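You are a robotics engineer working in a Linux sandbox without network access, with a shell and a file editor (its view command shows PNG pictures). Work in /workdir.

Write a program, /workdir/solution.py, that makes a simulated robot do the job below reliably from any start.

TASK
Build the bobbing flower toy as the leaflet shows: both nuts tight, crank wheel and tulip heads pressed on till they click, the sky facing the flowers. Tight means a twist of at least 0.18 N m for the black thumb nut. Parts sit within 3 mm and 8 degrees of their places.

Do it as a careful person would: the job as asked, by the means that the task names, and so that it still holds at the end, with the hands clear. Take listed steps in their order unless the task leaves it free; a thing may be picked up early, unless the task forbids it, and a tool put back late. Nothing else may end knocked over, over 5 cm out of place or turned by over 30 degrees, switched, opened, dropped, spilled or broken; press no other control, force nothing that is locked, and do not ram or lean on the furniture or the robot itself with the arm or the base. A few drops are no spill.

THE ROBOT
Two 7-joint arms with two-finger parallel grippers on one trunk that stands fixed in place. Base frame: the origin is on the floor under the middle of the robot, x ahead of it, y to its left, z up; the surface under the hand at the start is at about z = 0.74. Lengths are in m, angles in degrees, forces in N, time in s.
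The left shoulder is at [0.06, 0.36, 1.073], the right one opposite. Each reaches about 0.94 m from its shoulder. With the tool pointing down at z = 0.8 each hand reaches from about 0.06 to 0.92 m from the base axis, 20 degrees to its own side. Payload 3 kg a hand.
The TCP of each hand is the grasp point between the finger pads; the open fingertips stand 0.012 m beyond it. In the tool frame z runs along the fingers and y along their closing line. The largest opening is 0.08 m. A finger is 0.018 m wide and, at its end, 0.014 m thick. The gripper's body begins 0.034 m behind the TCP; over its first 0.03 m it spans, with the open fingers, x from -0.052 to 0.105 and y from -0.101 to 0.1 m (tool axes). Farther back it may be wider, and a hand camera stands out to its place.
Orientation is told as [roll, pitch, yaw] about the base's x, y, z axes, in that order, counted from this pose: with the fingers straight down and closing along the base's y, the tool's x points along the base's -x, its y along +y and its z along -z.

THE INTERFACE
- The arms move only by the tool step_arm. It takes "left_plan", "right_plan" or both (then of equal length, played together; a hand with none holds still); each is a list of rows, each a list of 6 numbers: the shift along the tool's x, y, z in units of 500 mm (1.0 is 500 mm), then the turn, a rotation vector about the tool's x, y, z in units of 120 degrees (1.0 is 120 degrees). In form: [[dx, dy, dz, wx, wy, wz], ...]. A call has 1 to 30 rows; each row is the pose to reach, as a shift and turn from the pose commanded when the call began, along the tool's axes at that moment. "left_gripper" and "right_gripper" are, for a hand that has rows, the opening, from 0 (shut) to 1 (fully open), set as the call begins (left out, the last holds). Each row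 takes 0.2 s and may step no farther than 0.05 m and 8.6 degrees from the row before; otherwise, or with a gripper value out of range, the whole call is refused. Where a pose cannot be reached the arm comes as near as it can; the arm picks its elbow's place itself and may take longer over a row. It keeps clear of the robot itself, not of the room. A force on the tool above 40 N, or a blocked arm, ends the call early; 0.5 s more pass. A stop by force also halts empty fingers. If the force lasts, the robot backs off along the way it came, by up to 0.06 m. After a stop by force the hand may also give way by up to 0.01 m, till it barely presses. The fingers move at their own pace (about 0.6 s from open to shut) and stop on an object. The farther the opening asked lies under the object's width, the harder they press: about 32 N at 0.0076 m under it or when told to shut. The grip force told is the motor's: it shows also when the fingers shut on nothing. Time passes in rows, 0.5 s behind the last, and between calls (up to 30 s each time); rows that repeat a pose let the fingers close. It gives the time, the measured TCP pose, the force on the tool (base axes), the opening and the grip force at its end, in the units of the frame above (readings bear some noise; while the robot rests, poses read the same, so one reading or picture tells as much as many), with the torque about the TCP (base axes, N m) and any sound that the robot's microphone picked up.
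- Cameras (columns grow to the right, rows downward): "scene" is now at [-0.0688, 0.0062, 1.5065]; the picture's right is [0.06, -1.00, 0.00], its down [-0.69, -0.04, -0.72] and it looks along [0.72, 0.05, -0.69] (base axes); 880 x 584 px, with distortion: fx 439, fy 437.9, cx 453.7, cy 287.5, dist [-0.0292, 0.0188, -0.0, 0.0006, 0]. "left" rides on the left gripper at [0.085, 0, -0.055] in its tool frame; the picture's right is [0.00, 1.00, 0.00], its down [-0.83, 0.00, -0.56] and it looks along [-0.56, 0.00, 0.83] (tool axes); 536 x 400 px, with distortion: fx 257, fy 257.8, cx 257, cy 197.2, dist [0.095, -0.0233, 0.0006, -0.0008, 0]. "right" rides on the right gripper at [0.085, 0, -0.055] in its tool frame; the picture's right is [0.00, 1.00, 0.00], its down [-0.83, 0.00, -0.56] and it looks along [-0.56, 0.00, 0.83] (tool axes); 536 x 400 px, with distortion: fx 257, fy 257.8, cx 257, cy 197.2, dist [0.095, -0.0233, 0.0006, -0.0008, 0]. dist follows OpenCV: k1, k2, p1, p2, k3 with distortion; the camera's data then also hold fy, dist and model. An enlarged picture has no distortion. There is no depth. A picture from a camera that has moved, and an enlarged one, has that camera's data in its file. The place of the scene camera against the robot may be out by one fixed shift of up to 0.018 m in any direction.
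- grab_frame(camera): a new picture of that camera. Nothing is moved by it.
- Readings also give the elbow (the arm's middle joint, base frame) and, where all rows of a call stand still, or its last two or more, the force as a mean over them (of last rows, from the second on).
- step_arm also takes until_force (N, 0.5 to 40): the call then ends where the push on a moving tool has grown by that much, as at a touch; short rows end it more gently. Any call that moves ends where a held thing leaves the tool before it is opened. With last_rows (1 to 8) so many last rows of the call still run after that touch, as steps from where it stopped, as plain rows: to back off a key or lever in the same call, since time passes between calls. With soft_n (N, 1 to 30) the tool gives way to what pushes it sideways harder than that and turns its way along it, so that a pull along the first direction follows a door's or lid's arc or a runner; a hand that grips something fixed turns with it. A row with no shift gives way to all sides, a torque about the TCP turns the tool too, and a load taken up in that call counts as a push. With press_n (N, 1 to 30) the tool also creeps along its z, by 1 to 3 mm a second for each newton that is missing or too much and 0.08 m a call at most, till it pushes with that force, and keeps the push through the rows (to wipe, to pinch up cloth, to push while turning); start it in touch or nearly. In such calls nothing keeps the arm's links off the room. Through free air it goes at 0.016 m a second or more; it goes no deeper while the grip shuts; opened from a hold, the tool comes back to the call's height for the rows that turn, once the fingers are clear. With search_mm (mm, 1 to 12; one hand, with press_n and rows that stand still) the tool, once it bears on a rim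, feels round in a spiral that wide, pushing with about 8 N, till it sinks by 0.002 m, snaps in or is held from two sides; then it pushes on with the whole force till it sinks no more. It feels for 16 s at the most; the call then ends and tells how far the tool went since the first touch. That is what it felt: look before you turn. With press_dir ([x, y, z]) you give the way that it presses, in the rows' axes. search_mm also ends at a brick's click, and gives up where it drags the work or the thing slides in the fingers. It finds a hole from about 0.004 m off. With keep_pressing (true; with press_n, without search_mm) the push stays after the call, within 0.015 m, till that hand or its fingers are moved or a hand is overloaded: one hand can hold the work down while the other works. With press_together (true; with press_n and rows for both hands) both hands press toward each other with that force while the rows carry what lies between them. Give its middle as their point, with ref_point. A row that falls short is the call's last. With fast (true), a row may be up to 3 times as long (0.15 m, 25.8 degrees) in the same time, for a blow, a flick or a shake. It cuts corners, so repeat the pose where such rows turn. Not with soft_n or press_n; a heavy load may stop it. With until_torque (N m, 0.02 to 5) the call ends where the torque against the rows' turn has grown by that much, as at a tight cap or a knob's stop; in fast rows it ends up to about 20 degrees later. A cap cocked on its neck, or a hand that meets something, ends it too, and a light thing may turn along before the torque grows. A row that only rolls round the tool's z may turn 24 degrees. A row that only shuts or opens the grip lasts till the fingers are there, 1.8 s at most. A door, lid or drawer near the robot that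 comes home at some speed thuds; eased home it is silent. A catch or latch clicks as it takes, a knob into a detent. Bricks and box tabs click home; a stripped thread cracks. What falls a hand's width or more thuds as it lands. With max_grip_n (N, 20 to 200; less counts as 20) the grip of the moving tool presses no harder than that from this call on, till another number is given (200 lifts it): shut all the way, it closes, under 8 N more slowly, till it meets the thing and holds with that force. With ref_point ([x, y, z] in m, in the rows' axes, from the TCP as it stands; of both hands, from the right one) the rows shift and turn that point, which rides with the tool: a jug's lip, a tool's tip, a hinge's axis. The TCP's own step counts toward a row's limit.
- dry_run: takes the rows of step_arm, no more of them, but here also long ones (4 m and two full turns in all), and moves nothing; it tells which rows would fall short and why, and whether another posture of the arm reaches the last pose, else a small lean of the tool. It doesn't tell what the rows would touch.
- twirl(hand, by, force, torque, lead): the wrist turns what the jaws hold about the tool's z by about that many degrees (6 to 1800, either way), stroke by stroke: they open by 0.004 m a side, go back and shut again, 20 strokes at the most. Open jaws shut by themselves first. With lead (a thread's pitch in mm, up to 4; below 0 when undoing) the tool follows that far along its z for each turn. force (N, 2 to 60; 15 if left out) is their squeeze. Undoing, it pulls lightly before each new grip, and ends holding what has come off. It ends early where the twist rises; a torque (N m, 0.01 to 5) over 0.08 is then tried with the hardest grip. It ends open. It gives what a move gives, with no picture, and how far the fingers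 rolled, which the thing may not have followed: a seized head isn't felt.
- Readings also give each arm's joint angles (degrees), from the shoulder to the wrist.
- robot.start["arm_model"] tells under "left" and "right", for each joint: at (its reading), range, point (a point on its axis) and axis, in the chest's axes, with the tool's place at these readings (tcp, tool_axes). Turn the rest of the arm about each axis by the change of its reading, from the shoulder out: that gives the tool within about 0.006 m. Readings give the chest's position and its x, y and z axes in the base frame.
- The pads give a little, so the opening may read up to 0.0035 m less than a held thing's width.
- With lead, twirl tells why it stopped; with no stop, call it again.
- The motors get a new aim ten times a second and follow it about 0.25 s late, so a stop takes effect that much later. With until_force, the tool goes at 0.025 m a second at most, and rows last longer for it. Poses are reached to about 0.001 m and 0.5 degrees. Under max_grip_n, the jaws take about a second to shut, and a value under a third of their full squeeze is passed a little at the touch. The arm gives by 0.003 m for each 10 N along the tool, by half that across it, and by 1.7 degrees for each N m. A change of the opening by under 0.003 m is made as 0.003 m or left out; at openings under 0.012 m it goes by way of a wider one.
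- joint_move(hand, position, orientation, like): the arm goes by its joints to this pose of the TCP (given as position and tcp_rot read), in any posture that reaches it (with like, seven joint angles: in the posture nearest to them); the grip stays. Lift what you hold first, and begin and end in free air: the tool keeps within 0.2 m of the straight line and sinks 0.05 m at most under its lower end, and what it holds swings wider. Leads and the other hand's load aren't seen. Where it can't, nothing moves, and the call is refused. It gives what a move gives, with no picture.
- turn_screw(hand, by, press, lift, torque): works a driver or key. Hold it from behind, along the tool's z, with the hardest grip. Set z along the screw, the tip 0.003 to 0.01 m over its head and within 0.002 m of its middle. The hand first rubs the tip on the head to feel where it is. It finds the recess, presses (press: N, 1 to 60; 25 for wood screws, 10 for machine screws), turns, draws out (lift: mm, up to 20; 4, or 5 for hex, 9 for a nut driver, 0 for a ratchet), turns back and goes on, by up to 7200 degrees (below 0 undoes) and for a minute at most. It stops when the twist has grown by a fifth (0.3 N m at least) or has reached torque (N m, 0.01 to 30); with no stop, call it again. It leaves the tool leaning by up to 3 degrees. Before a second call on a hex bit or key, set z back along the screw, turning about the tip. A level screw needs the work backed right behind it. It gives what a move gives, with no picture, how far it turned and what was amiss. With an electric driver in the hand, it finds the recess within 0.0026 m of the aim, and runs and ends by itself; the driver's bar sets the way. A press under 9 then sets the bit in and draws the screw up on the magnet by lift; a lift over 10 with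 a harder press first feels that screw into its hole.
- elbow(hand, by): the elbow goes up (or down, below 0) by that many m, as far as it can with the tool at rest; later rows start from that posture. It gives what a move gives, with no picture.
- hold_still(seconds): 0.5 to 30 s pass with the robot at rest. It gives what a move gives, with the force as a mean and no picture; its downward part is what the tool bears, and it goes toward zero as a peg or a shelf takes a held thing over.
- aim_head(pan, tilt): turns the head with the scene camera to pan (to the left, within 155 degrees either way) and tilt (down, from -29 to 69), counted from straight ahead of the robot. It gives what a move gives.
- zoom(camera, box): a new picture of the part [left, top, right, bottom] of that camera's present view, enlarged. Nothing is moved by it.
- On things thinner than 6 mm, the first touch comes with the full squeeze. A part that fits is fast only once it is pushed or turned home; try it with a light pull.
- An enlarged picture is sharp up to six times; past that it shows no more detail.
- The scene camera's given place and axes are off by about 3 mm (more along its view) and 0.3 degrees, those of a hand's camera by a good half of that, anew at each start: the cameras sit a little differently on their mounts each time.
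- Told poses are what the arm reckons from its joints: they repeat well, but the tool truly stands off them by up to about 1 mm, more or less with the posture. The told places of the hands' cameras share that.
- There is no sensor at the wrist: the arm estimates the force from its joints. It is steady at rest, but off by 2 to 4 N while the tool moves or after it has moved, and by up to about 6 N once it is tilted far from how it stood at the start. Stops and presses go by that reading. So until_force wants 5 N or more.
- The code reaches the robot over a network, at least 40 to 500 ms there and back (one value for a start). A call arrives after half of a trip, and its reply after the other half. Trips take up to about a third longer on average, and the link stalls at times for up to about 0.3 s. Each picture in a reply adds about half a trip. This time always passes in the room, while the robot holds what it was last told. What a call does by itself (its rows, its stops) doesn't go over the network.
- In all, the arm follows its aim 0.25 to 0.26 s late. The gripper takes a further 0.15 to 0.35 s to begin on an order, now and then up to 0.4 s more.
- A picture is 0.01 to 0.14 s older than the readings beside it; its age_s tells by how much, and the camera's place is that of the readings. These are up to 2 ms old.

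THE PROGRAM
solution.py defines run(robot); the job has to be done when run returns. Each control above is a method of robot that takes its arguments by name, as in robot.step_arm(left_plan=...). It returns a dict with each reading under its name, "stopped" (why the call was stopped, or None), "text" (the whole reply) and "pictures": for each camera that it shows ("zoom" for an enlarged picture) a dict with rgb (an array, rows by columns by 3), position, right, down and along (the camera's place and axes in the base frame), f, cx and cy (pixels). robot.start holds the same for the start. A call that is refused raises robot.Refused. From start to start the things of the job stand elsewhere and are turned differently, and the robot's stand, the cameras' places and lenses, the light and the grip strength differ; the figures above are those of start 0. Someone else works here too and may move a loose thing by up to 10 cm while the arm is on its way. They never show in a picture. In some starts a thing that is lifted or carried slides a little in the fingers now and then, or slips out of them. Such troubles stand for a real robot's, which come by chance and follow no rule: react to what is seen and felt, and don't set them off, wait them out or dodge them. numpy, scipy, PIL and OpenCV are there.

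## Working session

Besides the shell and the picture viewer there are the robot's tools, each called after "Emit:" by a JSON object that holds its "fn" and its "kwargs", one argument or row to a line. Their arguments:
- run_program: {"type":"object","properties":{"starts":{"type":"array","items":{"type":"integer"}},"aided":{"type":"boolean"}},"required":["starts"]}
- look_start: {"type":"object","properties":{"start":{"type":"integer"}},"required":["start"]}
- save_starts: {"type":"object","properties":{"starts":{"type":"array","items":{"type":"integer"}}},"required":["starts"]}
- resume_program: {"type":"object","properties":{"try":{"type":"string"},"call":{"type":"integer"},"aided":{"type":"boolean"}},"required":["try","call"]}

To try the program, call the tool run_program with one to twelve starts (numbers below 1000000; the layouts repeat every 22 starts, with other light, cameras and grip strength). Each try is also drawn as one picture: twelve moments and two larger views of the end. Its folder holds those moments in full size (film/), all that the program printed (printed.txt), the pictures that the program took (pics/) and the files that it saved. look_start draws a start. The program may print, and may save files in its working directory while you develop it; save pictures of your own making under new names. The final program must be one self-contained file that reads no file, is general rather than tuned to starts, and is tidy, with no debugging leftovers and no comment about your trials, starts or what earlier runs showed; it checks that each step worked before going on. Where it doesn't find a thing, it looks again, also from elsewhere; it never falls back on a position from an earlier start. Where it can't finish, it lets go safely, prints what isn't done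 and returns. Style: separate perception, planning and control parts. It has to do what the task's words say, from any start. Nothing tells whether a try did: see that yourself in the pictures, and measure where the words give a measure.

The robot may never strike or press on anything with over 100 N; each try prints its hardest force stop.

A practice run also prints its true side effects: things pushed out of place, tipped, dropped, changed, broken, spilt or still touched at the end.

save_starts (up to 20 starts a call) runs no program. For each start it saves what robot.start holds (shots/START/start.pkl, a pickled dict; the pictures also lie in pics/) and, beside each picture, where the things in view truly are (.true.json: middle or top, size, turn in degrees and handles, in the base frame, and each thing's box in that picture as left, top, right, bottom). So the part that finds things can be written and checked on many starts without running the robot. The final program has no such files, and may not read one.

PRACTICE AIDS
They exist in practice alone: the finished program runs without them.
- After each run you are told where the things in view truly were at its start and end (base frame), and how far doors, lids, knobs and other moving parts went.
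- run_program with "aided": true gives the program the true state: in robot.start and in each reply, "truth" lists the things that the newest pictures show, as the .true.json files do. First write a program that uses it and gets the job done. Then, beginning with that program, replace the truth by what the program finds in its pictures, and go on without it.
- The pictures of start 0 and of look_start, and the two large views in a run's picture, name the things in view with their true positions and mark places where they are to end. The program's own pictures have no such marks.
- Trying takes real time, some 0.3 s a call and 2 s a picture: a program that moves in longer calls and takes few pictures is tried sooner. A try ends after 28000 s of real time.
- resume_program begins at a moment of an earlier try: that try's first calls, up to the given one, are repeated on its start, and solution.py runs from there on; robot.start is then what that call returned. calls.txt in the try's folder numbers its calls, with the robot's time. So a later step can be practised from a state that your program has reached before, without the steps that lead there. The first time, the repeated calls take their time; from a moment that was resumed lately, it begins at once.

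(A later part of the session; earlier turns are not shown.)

View /workdir/pics/a.png

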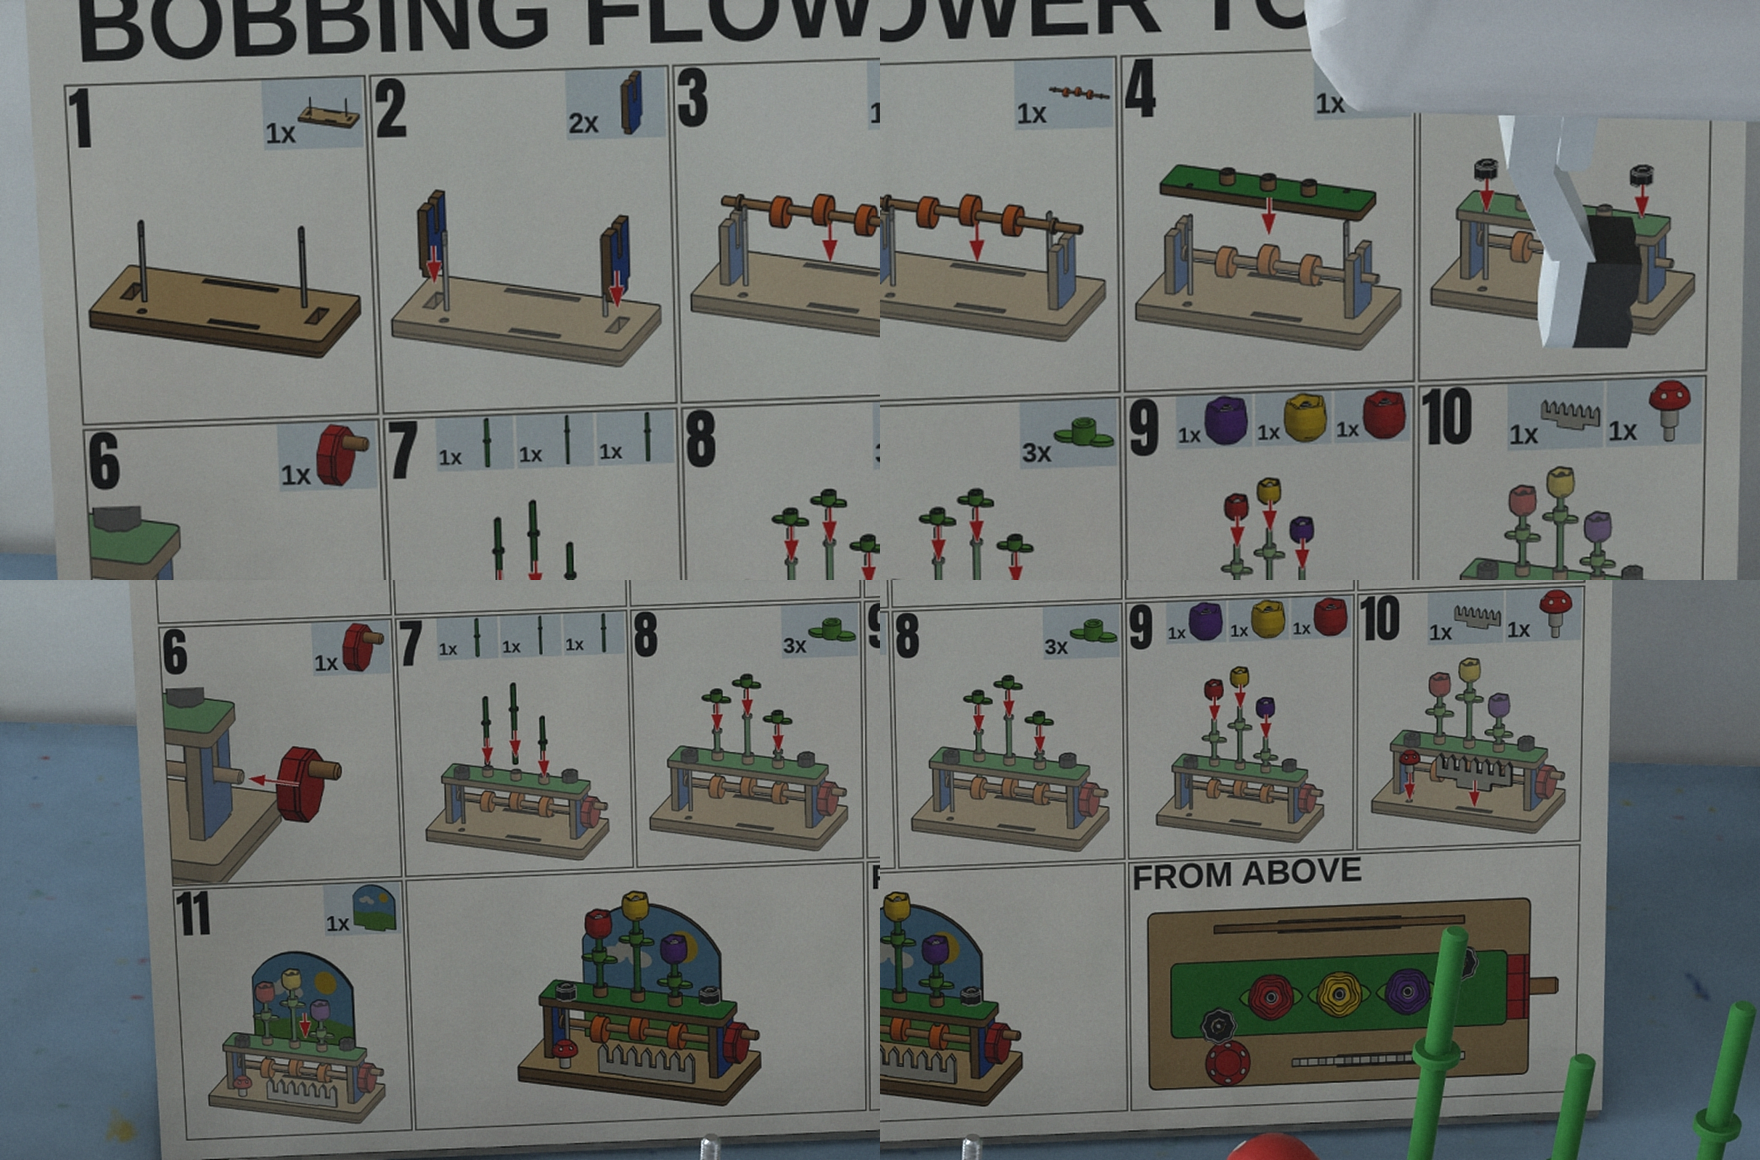

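View /workdir/pics/b.png

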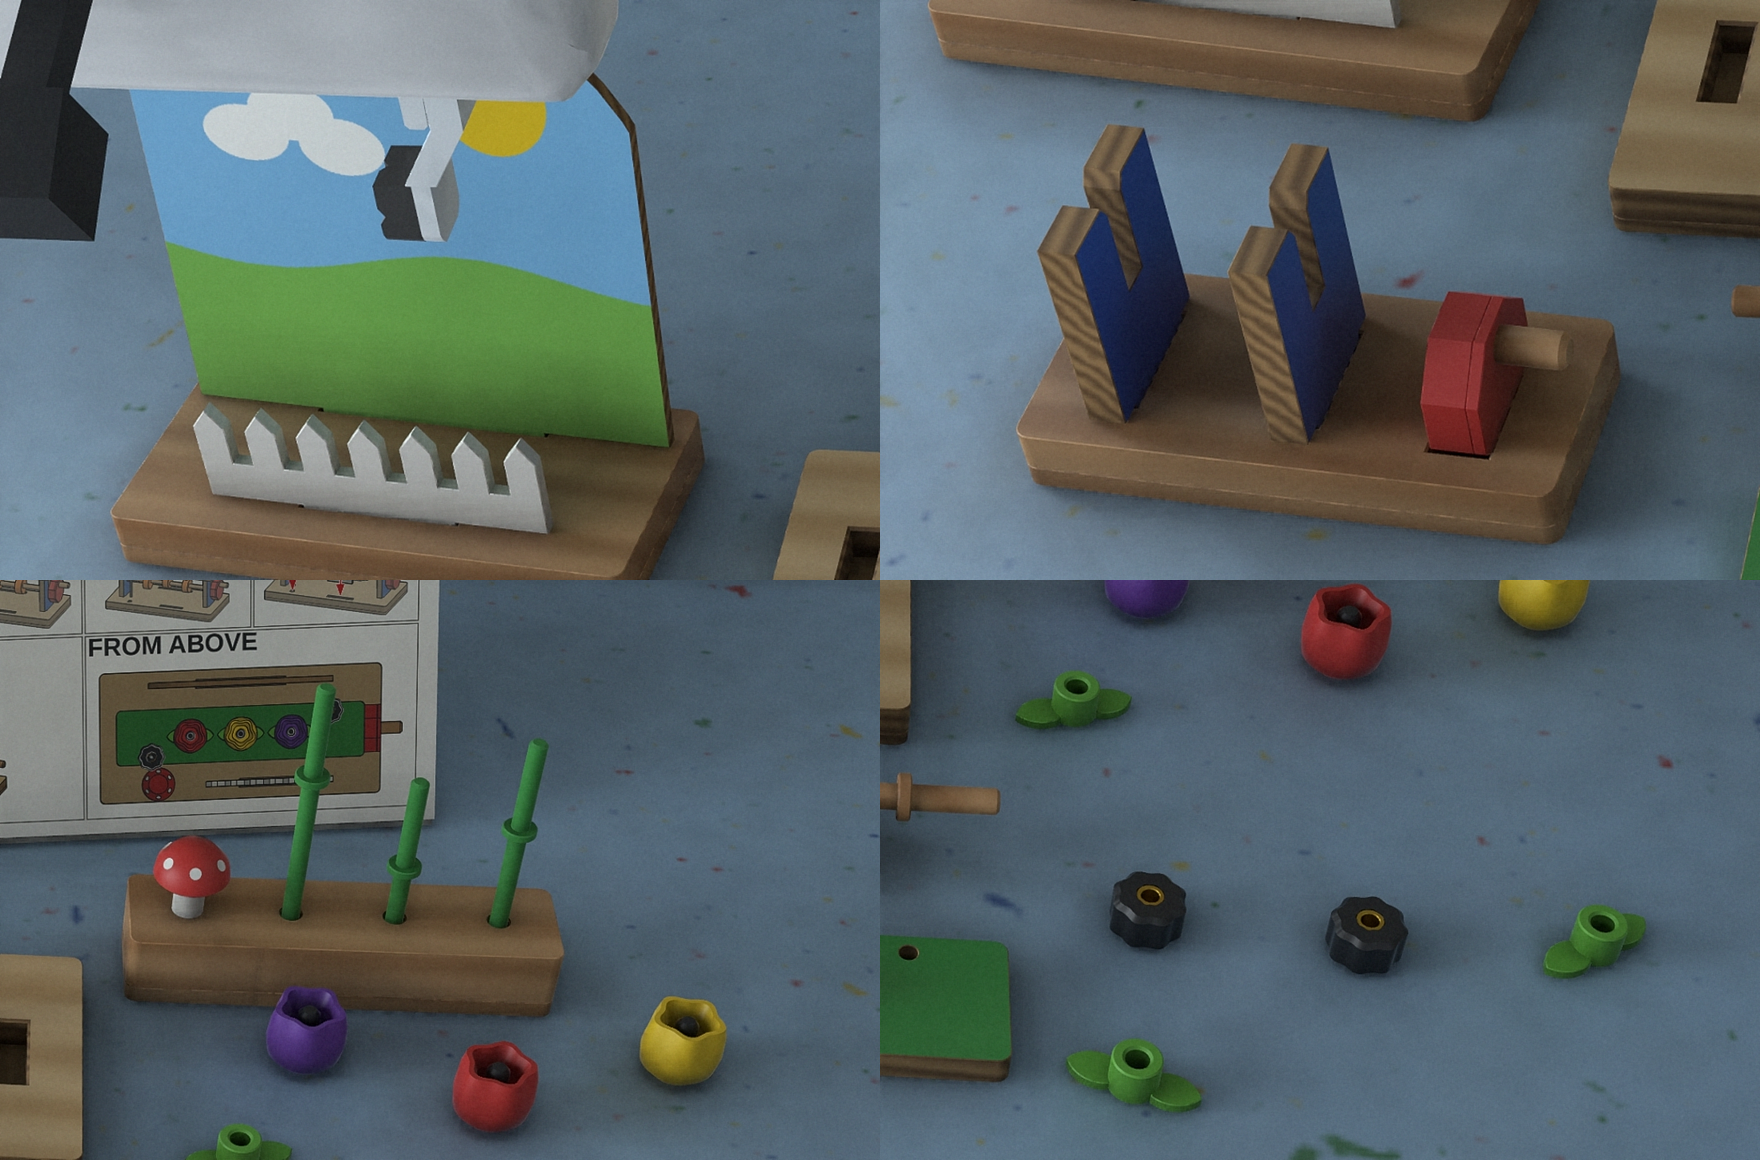

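```bash
cd /workdir; python3 - <<'EOF'
import json, collections, numpy as np
T=collections.defaultdict(list)
for s in range(24):
    th={}
    for c in ('scene','left','right'):
        for t in json.load(open(f'shots/{s}/pics/000_{c}.true.json'))['things']:
            th[(t['name'],tuple(t['centre']))]=t
    for t in th.values(): T[t['name']].append((s,t))
for n,l in T.items():
    c=np.array([t['centre'] for s,t in l]); y=np.array([t['yaw'] for s,t in l])
    print(n,len(l),set(tuple(t['size']) for s,t in l),'\n   min',c.min(0),'max',c.max(0),'yaw',y.min(),y.max(), 'tilt',set(t['tilt'] for s,t in l), set(k for s,t in l for k in t))
for n in ['crank toy base','camshaft','green deck','sky board','red toadstool','long green stem','short green stem']:
    print(n,[(s,*t['centre'],t['yaw']) for s,t in T[n]])
EOF
cat > solution.py <<'EOF'
import numpy as np
def run(robot):
    # left and right hands out of view
    def rows(d,n): return [[d[0]*(i+1)/n/0.5,d[1]*(i+1)/n/0.5,d[2]*(i+1)/n/0.5,0,0,0] for i in range(n)]
    s=robot.start
    L=np.array([0.45,0.55,1.1])-s['left_position']; R=np.array([0.45,-0.55,1.1])-s['right_position']
    f=np.array([-1,1,-1])
    r=robot.step_arm(left_plan=rows(L*f,12),right_plan=rows(R*f,12))
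    print(r['text'], list(r['pictures']))
    r=robot.aim_head(pan=0,tilt=40)
    print(list(r['pictures']))
    p=r['pictures']['scene'] if 'scene' in r['pictures'] else robot.grab_frame(camera='scene')['pictures']['scene']
    def proj(X):
        d=np.array(X)-p['position']; z=d@p['along']
        return np.array([p['cx']+p['f']*(d@p['right'])/z,p['cy']+p['f']*(d@p['down'])/z])
    a=proj([1.0,0.25,1.1]); b=proj([0.9,-0.3,0.74])
    robot.zoom(camera='scene',box=[int(a[0]),int(a[1]),int(b[0]),int(b[1])])
EOF
```

```text
crank toy base 24 {(0.29, 0.132, 0.117)} 
   min [0.772 0.02  0.798] max [0.83  0.074 0.798] yaw -101.0 -74.0 tilt {0} {'tilt', 'size', 'yaw', 'centre', 'name', 'foot_top_z', 'box'}
blue side wall 48 {(0.012, 0.056, 0.086)} 
   min [0.573 0.291 0.791] max [0.753 0.428 0.791] yaw -126.0 -58.0 tilt {0} {'tilt', 'size', 'yaw', 'centre', 'name', 'foot_top_z', 'box'}
camshaft 24 {(0.041, 0.043, 0.268)} 
   min [0.643 0.025 0.773] max [0.689 0.085 0.773] yaw 92.0 106.0 tilt {90} {'tilt', 'size', 'yaw', 'centre', 'name', 'foot_top_z', 'box'}
green deck 24 {(0.256, 0.056, 0.026)} 
   min [0.559 0.025 0.753] max [0.592 0.116 0.753] yaw -99.0 -83.0 tilt {0} {'tilt', 'size', 'yaw', 'centre', 'name', 'foot_top_z', 'box'}
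medium green stem 24 {(0.015, 0.015, 0.122)} 
   min [ 0.822 -0.347  0.809] max [ 0.889 -0.256  0.809] yaw -121.0 -77.0 tilt {0} {'tilt', 'size', 'yaw', 'centre', 'name', 'foot_top_z', 'box'}
leaf pair 72 {(0.048, 0.018, 0.015)} 
   min [ 0.551 -0.363  0.747] max [ 0.804 -0.102  0.747] yaw -135.0 -29.0 tilt {0} {'tilt', 'size', 'yaw', 'centre', 'name', 'foot_top_z', 'box'}
long green stem 24 {(0.015, 0.015, 0.146)} 
   min [ 0.822 -0.257  0.821] max [ 0.903 -0.164  0.821] yaw -121.0 -77.0 tilt {0} {'tilt', 'size', 'yaw', 'centre', 'name', 'foot_top_z', 'box'}
short green stem 24 {(0.015, 0.015, 0.1)} 
   min [ 0.824 -0.302  0.798] max [ 0.896 -0.21   0.798] yaw -121.0 -77.0 tilt {0} {'tilt', 'size', 'yaw', 'centre', 'name', 'foot_top_z', 'box'}
red toadstool 24 {(0.034, 0.034, 0.048)} 
   min [ 0.82  -0.213  0.784] max [ 0.91  -0.118  0.784] yaw -121.0 -77.0 tilt {0} {'tilt', 'size', 'yaw', 'centre', 'name', 'foot_top_z', 'box'}
white fence 24 {(0.132, 0.006, 0.054)} 
   min [0.805 0.253 0.775] max [0.895 0.393 0.775] yaw -126.0 -56.0 tilt {0} {'tilt', 'size', 'yaw', 'centre', 'name', 'foot_top_z', 'box'}
sky board 24 {(0.19, 0.006, 0.207)} 
   min [0.867 0.254 0.852] max [0.958 0.392 0.852] yaw -126.0 -56.0 tilt {4} {'tilt', 'size', 'yaw', 'centre', 'name', 'foot_top_z', 'box'}
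black thumb nut 48 {(0.027, 0.027, 0.016)} 
   min [ 0.548 -0.24   0.748] max [ 0.738 -0.092  0.748] yaw -126.0 -57.0 tilt {0} {'tilt', 'size', 'yaw', 'centre', 'name', 'foot_top_z', 'box'}
crank toy base [(0, 0.785, 0.074, 0.798, -91.0), (1, 0.789, 0.051, 0.798, -88.0), (2, 0.798, 0.036, 0.798, -90.0), (3, 0.803, 0.027, 0.798, -81.0), (4, 0.793, 0.02, 0.798, -93.0), (5, 0.814, 0.054, 0.798, -94.0), (6, 0.812, 0.073, 0.798, -83.0), (7, 0.815, 0.05, 0.798, -98.0), (8, 0.816, 0.042, 0.798, -83.0), (9, 0.807, 0.042, 0.798, -91.0), (10, 0.786, 0.044, 0.798, -91.0), (11, 0.787, 0.04, 0.798, -94.0), (12, 0.814, 0.049, 0.798, -93.0), (13, 0.772, 0.043, 0.798, -90.0), (14, 0.795, 0.068, 0.798, -101.0), (15, 0.814, 0.069, 0.798, -88.0), (16, 0.827, 0.067, 0.798, -74.0), (17, 0.798, 0.051, 0.798, -95.0), (18, 0.801, 0.064, 0.798, -85.0), (19, 0.807, 0.045, 0.798, -85.0), (20, 0.83, 0.059, 0.798, -82.0), (21, 0.786, 0.041, 0.798, -88.0), (22, 0.785, 0.074, 0.798, -91.0), (23, 0.789, 0.051, 0.798, -88.0)]
camshaft [(0, 0.658, 0.033, 0.773, 99.0), (1, 0.671, 0.03, 0.773, 103.0), (2, 0.655, 0.039, 0.773, 102.0), (3, 0.659, 0.028, 0.773, 93.0), (4, 0.672, 0.051, 0.773, 101.0), (5, 0.677, 0.07, 0.773, 101.0), (6, 0.663, 0.025, 0.773, 101.0), (7, 0.684, 0.069, 0.773, 100.0), (8, 0.662, 0.08, 0.773, 97.0), (9, 0.675, 0.051, 0.773, 92.0), (10, 0.663, 0.043, 0.773, 100.0), (11, 0.663, 0.043, 0.773, 100.0), (12, 0.677, 0.038, 0.773, 102.0), (13, 0.643, 0.043, 0.773, 105.0), (14, 0.663, 0.043, 0.773, 100.0), (15, 0.672, 0.085, 0.773, 100.0), (16, 0.668, 0.037, 0.773, 105.0), (17, 0.669, 0.029, 0.773, 94.0), (18, 0.647, 0.062, 0.773, 92.0), (19, 0.671, 0.035, 0.773, 105.0), (20, 0.689, 0.034, 0.773, 106.0), (21, 0.663, 0.043, 0.773, 100.0), (22, 0.658, 0.033, 0.773, 99.0), (23, 0.671, 0.03, 0.773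, 103.0)]
green deck [(0, 0.579, 0.025, 0.753, -91.0), (1, 0.571, 0.092, 0.753, -86.0), (2, 0.574, 0.028, 0.753, -95.0), (3, 0.567, 0.082, 0.753, -94.0), (4, 0.592, 0.027, 0.753, -92.0), (5, 0.582, 0.08, 0.753, -83.0), (6, 0.583, 0.064, 0.753, -84.0), (7, 0.563, 0.069, 0.753, -91.0), (8, 0.566, 0.116, 0.753, -91.0), (9, 0.575, 0.038, 0.753, -96.0), (10, 0.59, 0.045, 0.753, -88.0), (11, 0.577, 0.037, 0.753, -99.0), (12, 0.579, 0.031, 0.753, -83.0), (13, 0.565, 0.074, 0.753, -91.0), (14, 0.579, 0.036, 0.753, -99.0), (15, 0.569, 0.068, 0.753, -84.0), (16, 0.573, 0.063, 0.753, -87.0), (17, 0.559, 0.038, 0.753, -90.0), (18, 0.56, 0.04, 0.753, -89.0), (19, 0.568, 0.035, 0.753, -89.0), (20, 0.583, 0.026, 0.753, -83.0), (21, 0.584, 0.036, 0.753, -95.0), (22, 0.579, 0.025, 0.753, -91.0), (23, 0.571, 0.092, 0.753, -86.0)]
sky board [(0, 0.867, 0.363, 0.852, -97.0), (1, 0.868, 0.337, 0.852, -106.0), (2, 0.919, 0.324, 0.852, -78.0), (3, 0.887, 0.323, 0.852, -102.0), (4, 0.912, 0.37, 0.852, -71.0), (5, 0.88, 0.335, 0.852, -88.0), (6, 0.885, 0.38, 0.852, -72.0), (7, 0.886, 0.351, 0.852, -107.0), (8, 0.914, 0.31, 0.852, -93.0), (9, 0.887, 0.34, 0.852, -57.0), (10, 0.958, 0.254, 0.852, -90.0), (11, 0.908, 0.384, 0.852, -58.0), (12, 0.906, 0.389, 0.852, -75.0), (13, 0.911, 0.363, 0.852, -56.0), (14, 0.872, 0.382, 0.852, -100.0), (15, 0.873, 0.392, 0.852, -76.0), (16, 0.899, 0.382, 0.852, -60.0), (17, 0.873, 0.355, 0.852, -114.0), (18, 0.884, 0.377, 0.852, -77.0), (19, 0.906, 0.316, 0.852, -116.0), (20, 0.925, 0.345, 0.852, -101.0), (21, 0.897, 0.327, 0.852, -126.0), (22, 0.867, 0.363, 0.852, -97.0), (23, 0.868, 0.337, 0.852, -106.0)]
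red toadstool [(0, 0.867, -0.118, 0.784, -90.0), (1, 0.839, -0.173, 0.784, -79.0), (2, 0.874, -0.179, 0.784, -106.0), (3, 0.838, -0.183, 0.784, -90.0), (4, 0.828, -0.181, 0.784, -93.0), (5, 0.844, -0.159, 0.784, -92.0), (6, 0.906, -0.213, 0.784, -121.0), (7, 0.847, -0.178, 0.784, -83.0), (8, 0.835, -0.205, 0.784, -93.0), (9, 0.83, -0.209, 0.784, -86.0), (10, 0.826, -0.179, 0.784, -89.0), (11, 0.838, -0.209, 0.784, -90.0), (12, 0.842, -0.212, 0.784, -77.0), (13, 0.835, -0.191, 0.784, -77.0), (14, 0.91, -0.156, 0.784, -99.0), (15, 0.853, -0.175, 0.784, -90.0), (16, 0.844, -0.186, 0.784, -95.0), (17, 0.847, -0.149, 0.784, -89.0), (18, 0.874, -0.146, 0.784, -88.0), (19, 0.82, -0.207, 0.784, -88.0), (20, 0.837, -0.146, 0.784, -88.0), (21, 0.85, -0.181, 0.784, -93.0), (22, 0.867, -0.118, 0.784, -90.0), (23, 0.839, -0.173, 0.784, -79.0)]
long green stem [(0, 0.867, -0.164, 0.821, -90.0), (1, 0.848, -0.219, 0.821, -79.0), (2, 0.861, -0.223, 0.821, -106.0), (3, 0.838, -0.229, 0.821, -90.0), (4, 0.826, -0.227, 0.821, -93.0), (5, 0.843, -0.205, 0.821, -92.0), (6, 0.882, -0.252, 0.821, -121.0), (7, 0.852, -0.224, 0.821, -83.0), (8, 0.832, -0.251, 0.821, -93.0), (9, 0.833, -0.255, 0.821, -86.0), (10, 0.827, -0.225, 0.821, -89.0), (11, 0.838, -0.255, 0.821, -90.0), (12, 0.853, -0.257, 0.821, -77.0), (13, 0.845, -0.236, 0.821, -77.0), (14, 0.903, -0.201, 0.821, -99.0), (15, 0.853, -0.221, 0.821, -90.0), (16, 0.84, -0.231, 0.821, -95.0), (17, 0.848, -0.195, 0.821, -89.0), (18, 0.876, -0.192, 0.821, -88.0), (19, 0.822, -0.253, 0.821, -88.0), (20, 0.839, -0.192, 0.821, -88.0), (21, 0.848, -0.227, 0.821, -93.0), (22, 0.867, -0.164, 0.821, -90.0), (23, 0.848, -0.219, 0.821, -79.0)]
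short green stem [(0, 0.867, -0.21, 0.798, -90.0), (1, 0.857, -0.264, 0.798, -79.0), (2, 0.847, -0.267, 0.798, -106.0), (3, 0.838, -0.275, 0.798, -90.0), (4, 0.824, -0.273, 0.798, -93.0), (5, 0.841, -0.251, 0.798, -92.0), (6, 0.859, -0.291, 0.798, -121.0), (7, 0.858, -0.27, 0.798, -83.0), (8, 0.829, -0.297, 0.798, -93.0), (9, 0.837, -0.301, 0.798, -86.0), (10, 0.829, -0.271, 0.798, -89.0), (11, 0.838, -0.301, 0.798, -90.0), (12, 0.863, -0.302, 0.798, -77.0), (13, 0.856, -0.281, 0.798, -77.0), (14, 0.896, -0.247, 0.798, -99.0), (15, 0.853, -0.267, 0.798, -90.0), (16, 0.836, -0.277, 0.798, -95.0), (17, 0.848, -0.241, 0.798, -89.0), (18, 0.878, -0.238, 0.798, -88.0), (19, 0.824, -0.299, 0.798, -88.0), (20, 0.84, -0.238, 0.798, -88.0), (21, 0.845, -0.273, 0.798, -93.0), (22, 0.867, -0.21, 0.798, -90.0), (23, 0.857, -0.264, 0.798, -79.0)]
```

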